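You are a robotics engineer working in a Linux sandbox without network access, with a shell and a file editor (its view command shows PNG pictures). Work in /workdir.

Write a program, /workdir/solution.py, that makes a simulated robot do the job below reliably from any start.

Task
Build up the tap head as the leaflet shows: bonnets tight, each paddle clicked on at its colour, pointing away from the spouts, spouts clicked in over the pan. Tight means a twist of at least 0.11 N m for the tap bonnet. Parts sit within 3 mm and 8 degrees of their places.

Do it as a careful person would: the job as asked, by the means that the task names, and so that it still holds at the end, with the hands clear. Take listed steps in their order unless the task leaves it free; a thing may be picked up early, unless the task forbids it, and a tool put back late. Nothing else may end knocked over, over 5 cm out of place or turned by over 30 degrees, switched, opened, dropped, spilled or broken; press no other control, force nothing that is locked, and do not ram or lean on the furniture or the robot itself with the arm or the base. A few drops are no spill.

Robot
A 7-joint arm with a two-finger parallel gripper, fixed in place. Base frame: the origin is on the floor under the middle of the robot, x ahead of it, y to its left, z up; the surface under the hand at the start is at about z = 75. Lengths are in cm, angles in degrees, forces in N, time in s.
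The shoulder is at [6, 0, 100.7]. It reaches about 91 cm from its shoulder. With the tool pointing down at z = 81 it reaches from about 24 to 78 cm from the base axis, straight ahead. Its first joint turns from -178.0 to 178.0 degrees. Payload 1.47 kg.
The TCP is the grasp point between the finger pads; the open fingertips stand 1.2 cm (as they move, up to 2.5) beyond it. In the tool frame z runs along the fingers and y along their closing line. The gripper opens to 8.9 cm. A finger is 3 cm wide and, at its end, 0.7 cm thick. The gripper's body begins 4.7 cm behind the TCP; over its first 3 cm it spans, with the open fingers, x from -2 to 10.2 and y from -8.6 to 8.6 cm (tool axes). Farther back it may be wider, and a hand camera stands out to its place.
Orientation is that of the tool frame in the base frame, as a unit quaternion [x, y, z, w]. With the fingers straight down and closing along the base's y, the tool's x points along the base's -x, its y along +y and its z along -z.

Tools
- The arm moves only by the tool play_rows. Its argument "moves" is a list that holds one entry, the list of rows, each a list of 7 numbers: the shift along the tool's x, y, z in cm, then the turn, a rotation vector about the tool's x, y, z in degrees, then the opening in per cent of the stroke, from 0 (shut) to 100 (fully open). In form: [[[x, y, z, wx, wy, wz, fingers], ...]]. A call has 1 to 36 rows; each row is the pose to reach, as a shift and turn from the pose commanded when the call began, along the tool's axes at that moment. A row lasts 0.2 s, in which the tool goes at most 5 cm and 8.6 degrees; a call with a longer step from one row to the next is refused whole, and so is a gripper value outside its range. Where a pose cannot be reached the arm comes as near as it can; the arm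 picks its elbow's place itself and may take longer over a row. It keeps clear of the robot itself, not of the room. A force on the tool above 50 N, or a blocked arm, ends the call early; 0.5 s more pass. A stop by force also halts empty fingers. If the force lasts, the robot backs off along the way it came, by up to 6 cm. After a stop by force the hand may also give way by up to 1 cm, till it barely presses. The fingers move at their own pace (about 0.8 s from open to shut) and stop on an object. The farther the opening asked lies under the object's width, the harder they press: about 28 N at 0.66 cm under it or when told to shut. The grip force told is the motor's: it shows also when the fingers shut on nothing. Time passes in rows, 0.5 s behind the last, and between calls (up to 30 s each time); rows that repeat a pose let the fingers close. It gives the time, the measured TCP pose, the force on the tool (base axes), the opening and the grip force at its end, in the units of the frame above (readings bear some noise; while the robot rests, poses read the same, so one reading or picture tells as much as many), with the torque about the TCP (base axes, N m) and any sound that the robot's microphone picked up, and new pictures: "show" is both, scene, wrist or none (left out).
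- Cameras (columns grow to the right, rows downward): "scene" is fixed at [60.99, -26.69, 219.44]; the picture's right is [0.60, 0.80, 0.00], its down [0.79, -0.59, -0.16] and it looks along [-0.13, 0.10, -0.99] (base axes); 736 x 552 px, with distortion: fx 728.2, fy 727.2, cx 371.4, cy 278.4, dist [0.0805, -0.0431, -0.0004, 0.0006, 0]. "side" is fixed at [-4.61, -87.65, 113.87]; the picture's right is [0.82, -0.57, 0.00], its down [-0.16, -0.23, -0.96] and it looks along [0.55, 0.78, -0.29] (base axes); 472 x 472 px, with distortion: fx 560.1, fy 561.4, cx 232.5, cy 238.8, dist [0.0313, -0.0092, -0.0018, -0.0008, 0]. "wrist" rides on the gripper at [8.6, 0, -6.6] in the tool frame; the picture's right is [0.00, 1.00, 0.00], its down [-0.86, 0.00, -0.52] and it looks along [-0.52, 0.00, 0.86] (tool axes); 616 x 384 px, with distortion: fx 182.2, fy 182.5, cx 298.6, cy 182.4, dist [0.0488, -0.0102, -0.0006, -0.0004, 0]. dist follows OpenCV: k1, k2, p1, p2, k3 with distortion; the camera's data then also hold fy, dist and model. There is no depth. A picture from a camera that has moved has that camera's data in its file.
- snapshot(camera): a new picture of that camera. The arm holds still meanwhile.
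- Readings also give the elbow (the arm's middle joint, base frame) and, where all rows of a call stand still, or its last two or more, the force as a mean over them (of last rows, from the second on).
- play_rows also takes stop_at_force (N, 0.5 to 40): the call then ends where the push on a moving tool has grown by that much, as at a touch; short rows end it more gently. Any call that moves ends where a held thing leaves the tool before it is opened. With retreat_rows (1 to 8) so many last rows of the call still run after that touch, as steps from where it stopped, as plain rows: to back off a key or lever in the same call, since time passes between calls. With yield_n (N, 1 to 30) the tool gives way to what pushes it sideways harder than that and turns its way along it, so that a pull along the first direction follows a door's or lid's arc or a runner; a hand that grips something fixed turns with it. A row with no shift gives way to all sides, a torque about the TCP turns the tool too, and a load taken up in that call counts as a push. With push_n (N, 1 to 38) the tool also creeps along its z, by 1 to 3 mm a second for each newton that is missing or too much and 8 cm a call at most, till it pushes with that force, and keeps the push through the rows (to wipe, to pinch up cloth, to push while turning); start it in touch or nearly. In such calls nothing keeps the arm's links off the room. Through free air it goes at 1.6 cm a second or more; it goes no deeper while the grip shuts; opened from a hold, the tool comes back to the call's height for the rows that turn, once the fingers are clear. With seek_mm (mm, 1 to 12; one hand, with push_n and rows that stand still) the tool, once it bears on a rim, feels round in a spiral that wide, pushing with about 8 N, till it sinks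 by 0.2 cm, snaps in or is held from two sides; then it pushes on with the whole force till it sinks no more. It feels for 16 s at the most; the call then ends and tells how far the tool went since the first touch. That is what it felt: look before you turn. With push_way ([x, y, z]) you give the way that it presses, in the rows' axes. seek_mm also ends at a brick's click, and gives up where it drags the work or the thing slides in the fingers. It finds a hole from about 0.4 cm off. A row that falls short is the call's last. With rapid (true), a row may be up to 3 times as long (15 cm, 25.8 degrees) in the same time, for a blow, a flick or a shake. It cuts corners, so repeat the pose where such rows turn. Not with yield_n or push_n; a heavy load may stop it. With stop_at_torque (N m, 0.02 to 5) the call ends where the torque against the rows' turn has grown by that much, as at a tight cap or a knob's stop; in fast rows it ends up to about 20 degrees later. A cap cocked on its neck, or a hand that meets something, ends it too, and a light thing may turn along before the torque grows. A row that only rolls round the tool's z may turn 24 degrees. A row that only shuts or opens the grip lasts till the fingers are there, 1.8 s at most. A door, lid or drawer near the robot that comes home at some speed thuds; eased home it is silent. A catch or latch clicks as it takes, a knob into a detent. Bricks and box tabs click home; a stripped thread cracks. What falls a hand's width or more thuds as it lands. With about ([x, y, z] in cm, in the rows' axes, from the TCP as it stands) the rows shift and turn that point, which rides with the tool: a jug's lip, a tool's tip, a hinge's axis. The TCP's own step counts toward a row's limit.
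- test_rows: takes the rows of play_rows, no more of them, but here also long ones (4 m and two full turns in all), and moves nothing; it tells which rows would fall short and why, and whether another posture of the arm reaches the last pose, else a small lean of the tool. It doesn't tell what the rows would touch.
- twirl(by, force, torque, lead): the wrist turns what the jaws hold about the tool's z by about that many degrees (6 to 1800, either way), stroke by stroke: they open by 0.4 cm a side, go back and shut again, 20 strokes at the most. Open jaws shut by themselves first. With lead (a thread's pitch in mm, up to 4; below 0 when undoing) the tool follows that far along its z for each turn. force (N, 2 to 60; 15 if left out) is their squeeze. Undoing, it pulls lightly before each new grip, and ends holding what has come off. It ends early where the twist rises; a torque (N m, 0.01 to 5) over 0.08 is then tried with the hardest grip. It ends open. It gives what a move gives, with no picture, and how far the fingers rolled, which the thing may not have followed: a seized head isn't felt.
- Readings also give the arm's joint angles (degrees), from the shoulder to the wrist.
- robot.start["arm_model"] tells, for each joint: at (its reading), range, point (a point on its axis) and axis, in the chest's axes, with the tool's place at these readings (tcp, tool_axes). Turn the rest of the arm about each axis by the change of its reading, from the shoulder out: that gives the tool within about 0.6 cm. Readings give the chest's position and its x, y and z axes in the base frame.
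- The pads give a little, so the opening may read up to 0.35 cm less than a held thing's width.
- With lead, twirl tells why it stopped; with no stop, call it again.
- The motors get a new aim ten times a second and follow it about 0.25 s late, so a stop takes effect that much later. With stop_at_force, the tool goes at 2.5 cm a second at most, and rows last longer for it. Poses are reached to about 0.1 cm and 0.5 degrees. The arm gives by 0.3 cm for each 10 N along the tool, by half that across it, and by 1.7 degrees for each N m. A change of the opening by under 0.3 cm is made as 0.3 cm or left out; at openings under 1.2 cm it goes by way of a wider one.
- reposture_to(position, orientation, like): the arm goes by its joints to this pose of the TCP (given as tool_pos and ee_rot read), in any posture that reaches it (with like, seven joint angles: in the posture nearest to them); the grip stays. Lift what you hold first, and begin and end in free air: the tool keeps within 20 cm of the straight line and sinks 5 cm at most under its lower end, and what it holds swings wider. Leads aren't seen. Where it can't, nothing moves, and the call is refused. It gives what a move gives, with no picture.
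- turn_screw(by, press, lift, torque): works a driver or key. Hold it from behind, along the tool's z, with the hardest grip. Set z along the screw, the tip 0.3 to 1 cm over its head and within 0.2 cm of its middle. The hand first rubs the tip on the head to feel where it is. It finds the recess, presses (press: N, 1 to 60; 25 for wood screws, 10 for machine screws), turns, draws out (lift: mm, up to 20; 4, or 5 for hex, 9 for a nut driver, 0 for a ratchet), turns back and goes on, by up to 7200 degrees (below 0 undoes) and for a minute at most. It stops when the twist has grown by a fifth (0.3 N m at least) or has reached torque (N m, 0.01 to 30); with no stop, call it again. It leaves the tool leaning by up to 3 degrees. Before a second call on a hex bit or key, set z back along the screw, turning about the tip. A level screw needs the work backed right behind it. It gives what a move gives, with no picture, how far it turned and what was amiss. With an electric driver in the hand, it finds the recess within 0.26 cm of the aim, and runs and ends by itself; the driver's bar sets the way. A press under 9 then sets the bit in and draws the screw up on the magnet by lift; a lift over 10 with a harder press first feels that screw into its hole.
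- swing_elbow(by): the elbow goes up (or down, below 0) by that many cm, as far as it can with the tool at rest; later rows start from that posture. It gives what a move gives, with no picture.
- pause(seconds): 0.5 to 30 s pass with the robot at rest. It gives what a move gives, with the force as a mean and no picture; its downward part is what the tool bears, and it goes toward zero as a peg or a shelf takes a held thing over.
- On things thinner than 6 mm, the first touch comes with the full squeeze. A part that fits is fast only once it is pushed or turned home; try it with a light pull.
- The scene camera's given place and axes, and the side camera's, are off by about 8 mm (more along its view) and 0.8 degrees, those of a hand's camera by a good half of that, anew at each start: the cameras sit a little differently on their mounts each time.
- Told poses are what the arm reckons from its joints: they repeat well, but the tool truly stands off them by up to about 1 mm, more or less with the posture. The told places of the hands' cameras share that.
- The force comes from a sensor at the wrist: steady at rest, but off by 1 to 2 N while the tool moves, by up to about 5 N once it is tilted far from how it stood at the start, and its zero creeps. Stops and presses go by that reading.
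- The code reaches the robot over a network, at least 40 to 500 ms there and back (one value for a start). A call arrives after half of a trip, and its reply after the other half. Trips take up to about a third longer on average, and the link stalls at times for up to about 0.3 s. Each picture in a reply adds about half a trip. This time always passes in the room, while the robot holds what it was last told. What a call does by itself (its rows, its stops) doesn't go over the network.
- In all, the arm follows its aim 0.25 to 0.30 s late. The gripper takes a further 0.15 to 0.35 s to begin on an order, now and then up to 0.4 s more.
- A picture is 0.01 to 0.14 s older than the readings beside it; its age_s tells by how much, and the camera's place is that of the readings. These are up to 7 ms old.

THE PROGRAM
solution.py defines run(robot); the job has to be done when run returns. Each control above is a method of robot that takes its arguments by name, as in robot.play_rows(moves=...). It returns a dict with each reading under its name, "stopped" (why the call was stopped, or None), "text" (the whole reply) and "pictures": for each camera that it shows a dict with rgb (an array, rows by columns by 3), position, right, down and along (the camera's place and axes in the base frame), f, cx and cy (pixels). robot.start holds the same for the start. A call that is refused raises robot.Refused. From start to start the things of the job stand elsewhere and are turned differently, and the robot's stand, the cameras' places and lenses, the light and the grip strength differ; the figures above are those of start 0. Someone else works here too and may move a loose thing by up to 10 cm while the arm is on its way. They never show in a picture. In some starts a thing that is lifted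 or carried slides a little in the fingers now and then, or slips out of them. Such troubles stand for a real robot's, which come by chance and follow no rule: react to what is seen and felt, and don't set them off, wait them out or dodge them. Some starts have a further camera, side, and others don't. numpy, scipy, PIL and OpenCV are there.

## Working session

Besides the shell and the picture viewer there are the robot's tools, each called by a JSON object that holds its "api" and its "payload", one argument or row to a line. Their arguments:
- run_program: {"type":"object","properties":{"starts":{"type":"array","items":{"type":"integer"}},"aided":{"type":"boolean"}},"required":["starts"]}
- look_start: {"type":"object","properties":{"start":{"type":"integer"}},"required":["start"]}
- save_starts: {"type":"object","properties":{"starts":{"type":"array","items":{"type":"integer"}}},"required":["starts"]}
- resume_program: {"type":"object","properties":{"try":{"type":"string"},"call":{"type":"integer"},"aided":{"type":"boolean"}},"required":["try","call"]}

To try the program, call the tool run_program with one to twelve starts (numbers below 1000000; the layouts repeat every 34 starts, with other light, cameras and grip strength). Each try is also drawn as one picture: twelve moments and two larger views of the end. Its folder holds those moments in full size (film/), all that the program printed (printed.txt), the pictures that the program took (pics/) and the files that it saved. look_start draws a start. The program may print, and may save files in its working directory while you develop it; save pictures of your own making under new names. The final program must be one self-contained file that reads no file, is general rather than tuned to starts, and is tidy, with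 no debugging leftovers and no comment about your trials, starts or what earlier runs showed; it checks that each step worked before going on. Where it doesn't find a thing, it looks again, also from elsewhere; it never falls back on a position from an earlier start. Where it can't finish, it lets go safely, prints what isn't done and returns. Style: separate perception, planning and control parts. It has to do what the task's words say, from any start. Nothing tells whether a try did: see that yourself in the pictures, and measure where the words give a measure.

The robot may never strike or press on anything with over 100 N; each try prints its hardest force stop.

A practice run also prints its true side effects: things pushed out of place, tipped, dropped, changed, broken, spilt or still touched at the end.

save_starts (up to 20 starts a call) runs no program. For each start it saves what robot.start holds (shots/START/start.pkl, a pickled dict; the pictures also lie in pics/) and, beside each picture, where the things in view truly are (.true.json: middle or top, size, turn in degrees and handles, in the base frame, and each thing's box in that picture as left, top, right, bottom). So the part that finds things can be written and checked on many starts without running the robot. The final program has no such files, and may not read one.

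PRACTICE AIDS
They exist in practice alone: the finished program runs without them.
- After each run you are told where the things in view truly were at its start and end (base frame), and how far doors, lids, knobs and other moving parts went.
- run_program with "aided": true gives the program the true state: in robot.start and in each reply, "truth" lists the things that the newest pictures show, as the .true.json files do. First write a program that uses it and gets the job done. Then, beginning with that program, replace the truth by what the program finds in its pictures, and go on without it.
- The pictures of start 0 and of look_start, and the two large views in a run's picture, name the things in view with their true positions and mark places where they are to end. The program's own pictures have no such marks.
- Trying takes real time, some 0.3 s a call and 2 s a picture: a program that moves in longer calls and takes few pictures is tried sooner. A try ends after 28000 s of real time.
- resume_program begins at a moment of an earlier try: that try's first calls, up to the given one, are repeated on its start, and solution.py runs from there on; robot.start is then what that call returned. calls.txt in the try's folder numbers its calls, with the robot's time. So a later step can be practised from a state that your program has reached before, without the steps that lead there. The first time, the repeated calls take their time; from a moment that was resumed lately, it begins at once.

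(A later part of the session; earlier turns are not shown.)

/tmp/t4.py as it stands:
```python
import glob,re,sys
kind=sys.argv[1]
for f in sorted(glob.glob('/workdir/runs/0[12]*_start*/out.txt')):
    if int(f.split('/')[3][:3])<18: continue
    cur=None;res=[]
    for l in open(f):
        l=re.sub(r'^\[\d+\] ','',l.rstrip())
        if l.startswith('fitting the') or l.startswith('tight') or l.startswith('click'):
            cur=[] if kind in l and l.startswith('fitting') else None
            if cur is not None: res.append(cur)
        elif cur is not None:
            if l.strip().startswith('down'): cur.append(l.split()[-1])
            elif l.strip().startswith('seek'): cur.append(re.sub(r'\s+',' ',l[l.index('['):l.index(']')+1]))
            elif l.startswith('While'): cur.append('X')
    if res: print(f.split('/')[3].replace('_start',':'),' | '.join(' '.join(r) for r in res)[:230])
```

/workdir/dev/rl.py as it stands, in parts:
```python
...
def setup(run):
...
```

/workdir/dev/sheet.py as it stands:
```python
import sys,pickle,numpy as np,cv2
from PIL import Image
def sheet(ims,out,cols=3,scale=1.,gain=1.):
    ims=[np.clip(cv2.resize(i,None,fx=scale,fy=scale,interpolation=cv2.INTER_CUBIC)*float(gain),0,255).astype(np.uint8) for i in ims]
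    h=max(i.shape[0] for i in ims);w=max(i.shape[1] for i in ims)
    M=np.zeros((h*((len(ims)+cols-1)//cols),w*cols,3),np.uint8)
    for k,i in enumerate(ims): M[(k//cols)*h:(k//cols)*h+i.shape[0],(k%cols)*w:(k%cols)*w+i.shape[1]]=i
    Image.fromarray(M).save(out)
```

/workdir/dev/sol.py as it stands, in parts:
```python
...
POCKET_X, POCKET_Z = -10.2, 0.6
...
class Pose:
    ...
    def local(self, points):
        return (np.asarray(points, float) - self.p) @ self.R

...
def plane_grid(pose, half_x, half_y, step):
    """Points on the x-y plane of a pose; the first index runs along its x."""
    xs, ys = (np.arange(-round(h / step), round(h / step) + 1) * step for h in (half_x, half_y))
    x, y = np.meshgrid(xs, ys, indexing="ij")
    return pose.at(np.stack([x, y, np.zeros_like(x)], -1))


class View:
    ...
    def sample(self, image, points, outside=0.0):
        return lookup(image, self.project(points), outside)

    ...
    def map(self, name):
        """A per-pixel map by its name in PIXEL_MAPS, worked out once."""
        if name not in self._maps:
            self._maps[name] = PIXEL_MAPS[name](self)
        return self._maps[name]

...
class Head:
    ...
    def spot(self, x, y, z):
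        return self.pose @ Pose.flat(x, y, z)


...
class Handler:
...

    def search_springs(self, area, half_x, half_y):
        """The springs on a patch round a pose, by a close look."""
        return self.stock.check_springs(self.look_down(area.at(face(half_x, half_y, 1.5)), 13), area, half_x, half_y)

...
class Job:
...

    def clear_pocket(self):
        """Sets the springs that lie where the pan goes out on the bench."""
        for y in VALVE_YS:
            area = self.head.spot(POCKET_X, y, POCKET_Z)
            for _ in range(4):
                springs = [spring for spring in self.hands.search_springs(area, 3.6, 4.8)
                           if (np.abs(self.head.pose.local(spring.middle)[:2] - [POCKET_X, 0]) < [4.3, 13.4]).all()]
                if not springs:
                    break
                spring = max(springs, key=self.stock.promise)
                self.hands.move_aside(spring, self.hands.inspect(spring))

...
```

View /workdir/v/a.png

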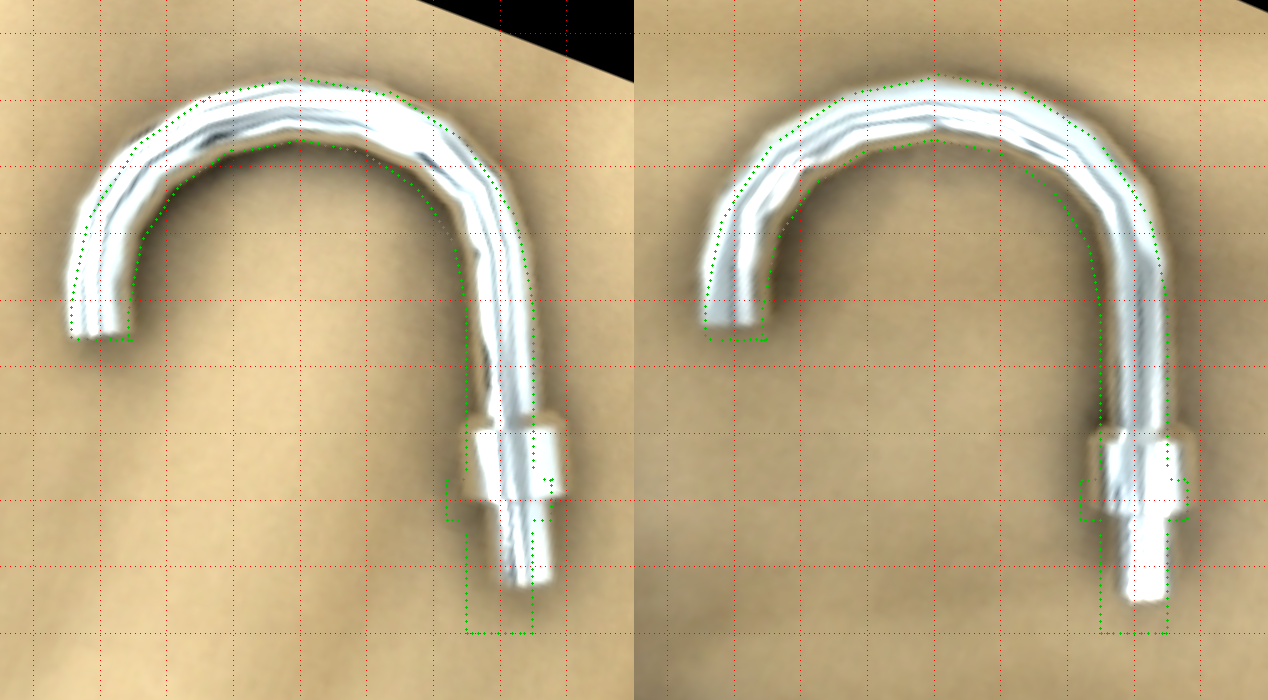

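```bash
cd /workdir && python /tmp/t4.py spout | grep -E "^02[378]" | cut -c1-170; cat > /tmp/t16.py <<'EOF'
from rl import *
log,vs,rig,head=setup('028_start191'); tiles=[]
for v in vs:
    if 'clear_pocket' in v.where and 'search_springs' in v.where:
        P=plane_grid(head.spot(POCKET_X,0,2.0),4.5,14,.04)
        im=np.clip(v.sample(v.rgb,P)*170/v.map('level'),0,255).astype(np.uint8).copy(); cv2.putText(im,f"{v.i}",(1,14),0,.5,(255,0,0),1)
        for t in v.truth:
            if 'spring' in t['name']:
                q=head.spot(POCKET_X,0,0).local(t['centre']); cv2.circle(im,(int((q[1]+14)/.04),int((q[0]+4.5)/.04)),28,(0,255,0),1)
        tiles.append(im)
while len(tiles)%2: tiles.append(tiles[0]*0)
cv2.imwrite('v/a.png',np.vstack([np.hstack(tiles[k:k+2]) for k in range(0,len(tiles),2)])[...,::-1])
EOF
dev/py /tmp/t16.py
```

```text
023:145 0.97 [-0.07 0.14 -0.26] | 0.95 [-0.06 0.16 -0.28] | 0.82 [-0.01 -0.06 -0.3 ]
023:153 0.77 [-0.09 -0.09 -0.35] | 0.78 [-0.34 -0.07 -0.45] | 0.92 [-0.06 -0.2 -0.28]
023:154 0.78 [-0.28 -0.21 -0.29] | 0.83 [ 0.01 -0.02 -0.32] | 0.87 [ 0.16 0.01 -0.33]
023:156 0.82 [-0.01 -0.03 -0.3 ] | -0.26 | -0.32
023:158 0.82 [ 0.09 -0.1 -0.33] | 0.73 [-0.17 0.2 -0.45] | X X X X X X X
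023:159 0.8 [-0.23 0.17 -0.37] | 0.91 [-0.01 0.03 -0.24] | 0.92 [-0.15 0.16 -0.3 ]
023:162 -0.31 | 0.84 [ 0.42 -0. -0.36] | 0.88 [-0.16 0.1 -0.3 ]
023:163 0.87 [ 0.04 0.25 -0.33] | 0.8 [-0.04 -0.02 -0.27] | -0.36
023:165 -0.3 | 0.85 [-0.03 -0.12 -0.3 ] | 0.86 [-0.09 -0.11 -0.22]
023:169 0.88 [-0.18 0.05 -0.35] | 0.87 [ 0.12 0.24 -0.34] | 0.77 [-0.12 -0.07 -0.3 ]
027:178 0.87 [-0.02 0.04 -0.26] | 0.8 [-0.06 -0.06 -0.3 ] | -0.36
027:179 X 0.96 [ 0. 0.01 -0.26] | 0.83 [-0.08 -0.01 -0.32] | X X X X X
027:183 0.69 [-0.21 0.15 -0.53] | 0.81 [-0.17 0.12 -0.37] | -0.37
027:185 -0.3 | X X 0.71 [-0.2 0.11 -0.53] | X X X X X
028:187 0.88 [-0.11 -0.08 -0.27] | 0.74 [-0.24 -0.16 -0.41] | 0.9 [-0.2 0.08 -0.31]
028:188 -0.28 | X 0.84 [-0.21 0.04 -0.38] | X X X X X X X
028:189 X 1.46 [-0.37 -0.22 1.06] 1.06 [-0.95 -0.32 0.3 ] X 0.8 [-0.03 0.08 -0.35] | -0.28 | X X 2.39 [-0.61 0.09 1.73] 1.7 [-0.74 -0.03 0.72] 0.72 [-0.99 0.15 0.15] X 1.
028:190 -0.3 | -0.8 | 0.6 [ 0.02 -0.07 -0.61]
028:192 0.84 [-0.13 -0.06 -0.32] | -0.35 | 0.84 [-0.07 -0.06 -0.35]
028:193 0.91 [-0.03 0.12 -0.33] | 0.92 [-0.12 0.03 -0.26] | 0.78 [-0.04 0.02 -0.32]
```

View /workdir/v/a.png

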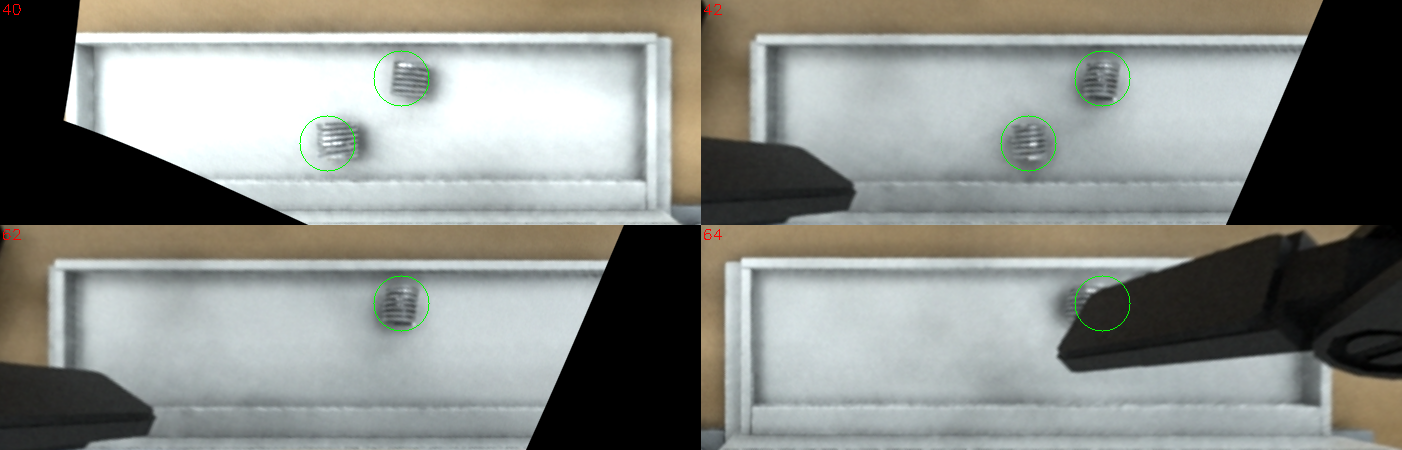

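```bash
cd /workdir && wc -l src/*
```

```text
   146 src/00_head.py
   118 src/05_kinds.py
   161 src/10_view.py
   134 src/20_taphead.py
   115 src/25_fit.py
    67 src/27_spring.py
   411 src/30_bench.py
   108 src/33_stray.py
    69 src/35_check.py
   111 src/50_kin.py
   335 src/55_plan.py
   161 src/70_arm.py
   623 src/80_job.py
  2559 total
## context 7 (from 20:45 27 Dec): run 023 (12 starts run in parallel, 15 min; 2 were killed hard early, probably memory -> keep <=8 starts per call). Spout can end 5-6 deg off (turns in grip) -> comb it.
dev/resume.py: `python dev/build.py dev/resume.py [dev/exp.py]` + dev/resume.txt ("run step-name-substring") to resume a try with reconstructed Job state.
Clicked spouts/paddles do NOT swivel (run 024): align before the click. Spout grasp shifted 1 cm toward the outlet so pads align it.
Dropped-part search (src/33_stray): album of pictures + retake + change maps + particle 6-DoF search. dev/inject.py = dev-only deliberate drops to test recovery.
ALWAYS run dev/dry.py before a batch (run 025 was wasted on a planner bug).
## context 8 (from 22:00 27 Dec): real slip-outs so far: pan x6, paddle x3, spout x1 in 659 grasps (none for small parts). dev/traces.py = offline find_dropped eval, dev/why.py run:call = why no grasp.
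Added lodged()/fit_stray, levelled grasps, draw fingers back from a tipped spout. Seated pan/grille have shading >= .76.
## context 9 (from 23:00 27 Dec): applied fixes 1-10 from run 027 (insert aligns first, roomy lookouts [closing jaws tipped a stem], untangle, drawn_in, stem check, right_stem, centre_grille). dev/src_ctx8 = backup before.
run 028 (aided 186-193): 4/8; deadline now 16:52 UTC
```

```bash
cd /workdir && cat src/00_head* src/05_kinds*
```

```text
"""Builds up the dispenser tap head: pan, grille, plungers, springs, bonnets, paddles, spouts.

Lengths are in cm, angles in degrees, forces in N. The file has four parts: geometry,
perception (hand camera), planning (grasps, free places, paths) and control (arm and job).
"""
import heapq
from contextlib import suppress
from dataclasses import dataclass, field, replace
from functools import cached_property, lru_cache, partial
from itertools import cycle, islice, product

import cv2
import numpy as np
from scipy.optimize import least_squares, linprog
from scipy.spatial import ConvexHull
from scipy.spatial.transform import Rotation

# =============================================================================
# Geometry
# =============================================================================

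UP = np.array([0.0, 0.0, 1.0])
TOOL_DOWN = np.diag([-1.0, 1.0, -1.0])
BENCH_Z = 75.0
FULL_OPENING = 8.87

# The tap head, in its own frame: origin on the bench under the middle valve,
# x away from the pan, y along the row of valves.
VALVE_YS = (8.5, 0.0, -8.5)
DECK_Z = 4.0
NECK_Z = 6.9
GRILLE_Z, PLUNGER_Z, SPRING_Z, PADDLE_Z, SPOUT_Z = 1.0, 4.6, 5.8, 7.8, 2.7      # the feet of the fitted parts
THREAD_START_Z, THREAD_END_Z, THREAD_LEAD_MM = 6.6, 6.0, 2.0                     # likewise for a bonnet
MARK_X, MARK_DY, MARK_SIDE = -2.4, -2.8, 1.4
SOCKET_X, SOCKET_RADIUS = -4.0, 0.55
POCKET_X, POCKET_Z = -10.2, 0.6
STATION_HALF_WIDTH = 44.0                        # tape lines part it from the next stations
COLOURS = ("red", "yellow", "blue")


class Trouble(Exception):
    """A step did not work out."""


def unit(v):
    return np.asarray(v, float) / np.linalg.norm(v)


def wrap(angle):
    return (angle + 180.0) % 360.0 - 180.0


def heading(v):
    return float(np.degrees(np.arctan2(v[1], v[0])))


def turn(vector):
    """Rotation matrix of a rotation vector in degrees."""
    return cv2.Rodrigues(np.radians(np.asarray(vector, float)))[0]


def turn_vector(matrix):
    return Rotation.from_matrix(matrix).as_rotvec(degrees=True)


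def about_z(angle):
    return turn([0.0, 0.0, angle])


def tool_axes(yaw, pitch=0.0):
    """Fingers down; the hand camera trails the heading `yaw` and rises with `pitch`."""
    return about_z(yaw) @ TOOL_DOWN @ turn([0.0, pitch, 0.0])


def fingertip_reach(opening):
    """How far the fingertips stand beyond the TCP: they swing on 5.5 cm links."""
    return float(np.sqrt(5.5 ** 2 - (opening / 2 - 0.89) ** 2)) - 3.0


@dataclass(frozen=True)
class Pose:
    p: np.ndarray
    R: np.ndarray

    @staticmethod
    def flat(x, y, z, yaw=0.0):
        return Pose(np.array([x, y, z], float), about_z(yaw))

    @property
    def yaw(self):
        return heading(self.R[:, 0])

    def at(self, points):
        return np.asarray(points, float) @ self.R.T + self.p

    def local(self, points):
        return (np.asarray(points, float) - self.p) @ self.R

    def inverse(self):
        return Pose(-self.R.T @ self.p, self.R.T)

    def __matmul__(self, other):
        return Pose(self.at(other.p), self.R @ other.R)

    def shifted(self, offset):
        return Pose(self.p + np.asarray(offset, float), self.R)

    def raised(self, height):
        return self.shifted(height * UP)

    def at_height(self, z):
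        return self.raised(z - self.p[2])


def box(x, y, z):
    return np.array([[a, b, c] for a in x for b in y for c in z], float)


def ring(radius, z, count=24):
    a = np.arange(count) * 2 * np.pi / count
    return np.stack([radius * np.cos(a), radius * np.sin(a), np.full(count, float(z))], 1)


def cylinder(radius, low, high):
    return np.vstack([ring(radius, low), ring(radius, high)])


def finger_solids(opening):
    """Convex pieces of the two fingers and their links, in the tool frame: end, shank, knuckle, link."""
    pad, tip = opening / 2, fingertip_reach(opening)
    elbow_y, elbow_z = 4.8 + 0.43 * opening, -3.0 - 0.24 * opening
    one = [box((-1.5, 1.5), (pad, pad + 0.7), (tip - 1.8, tip)),
           box((-1.5, 1.5), (pad, pad + 1.15), (tip - 5.4, tip - 1.8)),
           box((-1.8, 1.8), (pad + 0.3, pad + 1.6), (tip - 5.4, tip - 4.1)),
           np.vstack([box((-1.8, 1.8), (pad + 0.3, pad + 1.6), (tip - 5.2,)),
                      box((-1.8, 1.8), (elbow_y,), (elbow_z,)), box((-1.8, 1.8), (1.0, elbow_y), (-6.2,))])]
    return one + [solid * [1, -1, 1] for solid in one]


HAND_BODY = [box((-2.5, 3.2), (-5.2, 5.2), (-14.5, -4.7)),       # palm
             box((-5.4, -2.5), (-1.9, 1.9), (-11.6, -7.2)),      # the box on its back
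             box((7.2, 10.4), (-2.3, 2.3), (-9.7, -5.5)),        # camera
             box((3.2, 8.0), (-0.8, 0.8), (-12.5, -7.5)),        # its stalk
             cylinder(5.4, -17.0, -14.5), cylinder(4.8, -29.0, -17.0)]




def tube(path, radius):
    """Convex pieces of a round tube along a path of (x, z) points."""
    path = np.asarray(path, float)
    along = np.gradient(path, axis=0)
    hoops = [ring(radius, 0, 12) @ turn([0, np.degrees(np.arctan2(dx, dz)), 0]).T + [x, 0, z]
             for (x, z), (dx, dz) in zip(path, along)]
    return [np.vstack(pair) for pair in zip(hoops, hoops[1:])]


@dataclass(frozen=True, eq=False)
class Kind:
    """A sort of thing. Its frame stands under its axis and lies as the head's does once it is fitted."""
    name: str
    solids: list                                 # its bulk, in convex pieces
    looks: list                                  # groups of convex pieces whose outlines show as edges
    round: bool = False                          # the same from all sides
    falls: tuple = ()                            # how it lies once it has fallen over: turns about x, then y

    @cached_property
    def size(self):
        """Half of its longest extent."""
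        return np.ptp(np.vstack(self.solids), axis=0).max() / 2

    @cached_property
    def rests(self):
        """Its pose on a level surface for each way that it can lie; the first is upright."""
        turns = [turn([0, dip, 0]) @ turn([roll, 0, 0]) for roll, dip in ((0, 0),) + self.falls]
        return [Pose(-(np.vstack(self.solids) @ R[2]).min() * UP, R) for R in turns]

    def laid(self, rest, spot):
        """Its pose when it lies in one of its rests, with its middle over a spot."""
        return spot @ self.rests[rest].shifted(Thing(self, self.rests[rest]).middle * [-1, -1, 0])


@dataclass(eq=False)
class Thing:
    kind: Kind
    pose: Pose
    colour: str = ""
    support: float = 0.0                         # how well pictures bear its pose out, 0 to 1
    taken_after: int = 0                         # how many pictures the album held when it was last picked up
    witnesses: list = field(default_factory=list)    # the views that show it, if it lies where a look round would miss it

    @property
    def solids(self):
        return [self.pose.at(solid) for solid in self.kind.solids]

    @property
    def middle(self):
        corners = np.vstack(self.solids)
        return (corners.min(0) + corners.max(0)) / 2

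    @property
    def bottom(self):
        return np.vstack(self.solids)[:, 2].min()

    @property
    def top(self):
        return np.vstack(self.solids)[:, 2].max()

    @property
    def name(self):
        return f"{self.colour} {self.kind.name}".strip()

    @property
    def rest(self):
        """Which of its kind's rests it is nearest to."""
        return int(np.argmax([rest.R[2] @ self.pose.R[2] for rest in self.kind.rests]))

    @property
    def upright(self):
        return self.rest == 0

    def settled(self, floor):
        """The thing as it comes to lie when it is let go just over a level floor."""
        yaw = (self.pose @ self.kind.rests[self.rest].inverse()).yaw
        return replace(self, pose=self.kind.laid(self.rest, Pose.flat(*self.middle[:2], floor, yaw)))


def face(half_x, half_y, z):
    return box((-half_x, half_x), (-half_y, half_y), (z,))


def slab(half_x, half_y, low, high):
    return box((-half_x, half_x), (-half_y, half_y), (low, high))


SPOUT_PATH = [(0, 2.3), (0, 4.6)] + [(3 * np.cos(a) - 3, 4.9 + 3 * np.sin(a)) for a in np.linspace(0, np.pi, 9)]
SPOUT_SOLIDS = [cylinder(0.5, 0, 1.7), cylinder(0.8, 1.7, 2.3)] + tube(SPOUT_PATH + [(-6, 4.4)], 0.5)
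PLUNGER_SOLIDS = [cylinder(0.8, 0, 1.0), cylinder(0.3, 1.0, 4.6)]
PADDLE_SOLIDS = [cylinder(1.08, 0, 1.85),
                 np.vstack([box((0.5,), (-0.8, 0.8), (0.08, 1.72)), box((4.72,), (-0.8, 0.8), (0.08, 0.82))])]

PAN = Kind("pan", [slab(2.8, 12.0, 0, 2.0)], [[face(2.77, 11.97, 2.0)]])
GRILLE = Kind("grille", [slab(2.35, 11.55, 0, 1.7), slab(1.6, 0.3, 1.7, 3.2)], [[face(2.35, 11.52, 1.65)]])
PLUNGER = Kind("plunger", PLUNGER_SOLIDS, [PLUNGER_SOLIDS], round=True, falls=((98, 0),))
SPRING = Kind("spring", [cylinder(0.7, 0, 1.5)], [[cylinder(0.7, 0, 1.5)], [ring(0.52, 1.5)]],
              round=True, falls=((90, 0),))
BONNET = Kind("bonnet", [cylinder(1.57, 0, 1.8)],
              [[cylinder(1.57, 0, 1.8)], [ring(1.57, 1.8)], [ring(0.38, 1.8)]], round=True)
PADDLE = Kind("paddle", PADDLE_SOLIDS, [PADDLE_SOLIDS], falls=((90, 3.4), (-90, 3.4), (180, 16)))
SPOUT = Kind("spout", SPOUT_SOLIDS, [SPOUT_SOLIDS[1:]], falls=((92.5, -2.2), (-92.5, -2.2)))
RACK = Kind("spout rack", [slab(2.0, 9.0, 0, 1.8)], [[face(2.0, 9.0, 1.8)]])
PEG_PLATE = Kind("peg plate", [slab(2.0, 8.0, 0, 1.0)], [[face(2.0, 8.0, 1.0)]])
RACK_HOLES, RACK_FLOOR = (-6.0, 0.0, 6.0), 0.1
SPOUT_LEAN = 3.0                                 # a spout leans toward its outlet in the rack's loose hole
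BLOCK = box((-5.95, 2.7), (-13.4, 13.4), (0, DECK_Z))
LUGS = box((-6.05, -3.75), (-15.7, 15.7), (0, 0.3))
LUG_SCREWS = [cylinder(0.45, 0, 0.55) + [-4.9, y, 0] for y in (-14.6, 14.6)]
POCKET = [box((-13.6, -5.95), (-13.4, 13.4), (0, POCKET_Z))] + [box(x, y, (0, 1.25)) for x, y in (
    ((-13.6, -13.1), (-13.4, 13.4)), ((-7.2, -5.95), (-13.4, 13.4)),
    ((-13.6, -5.95), (-13.4, -12.1)), ((-13.6, -5.95), (12.1, 13.4)))]
VALVES = [cylinder(radius, DECK_Z, top) + [0, y, 0] for y in VALVE_YS for radius, top in ((1.5, 5.5), (1.18, NECK_Z))]
TAP_HEAD = Kind("tap head", [BLOCK, LUGS] + LUG_SCREWS + POCKET + VALVES, [])
```

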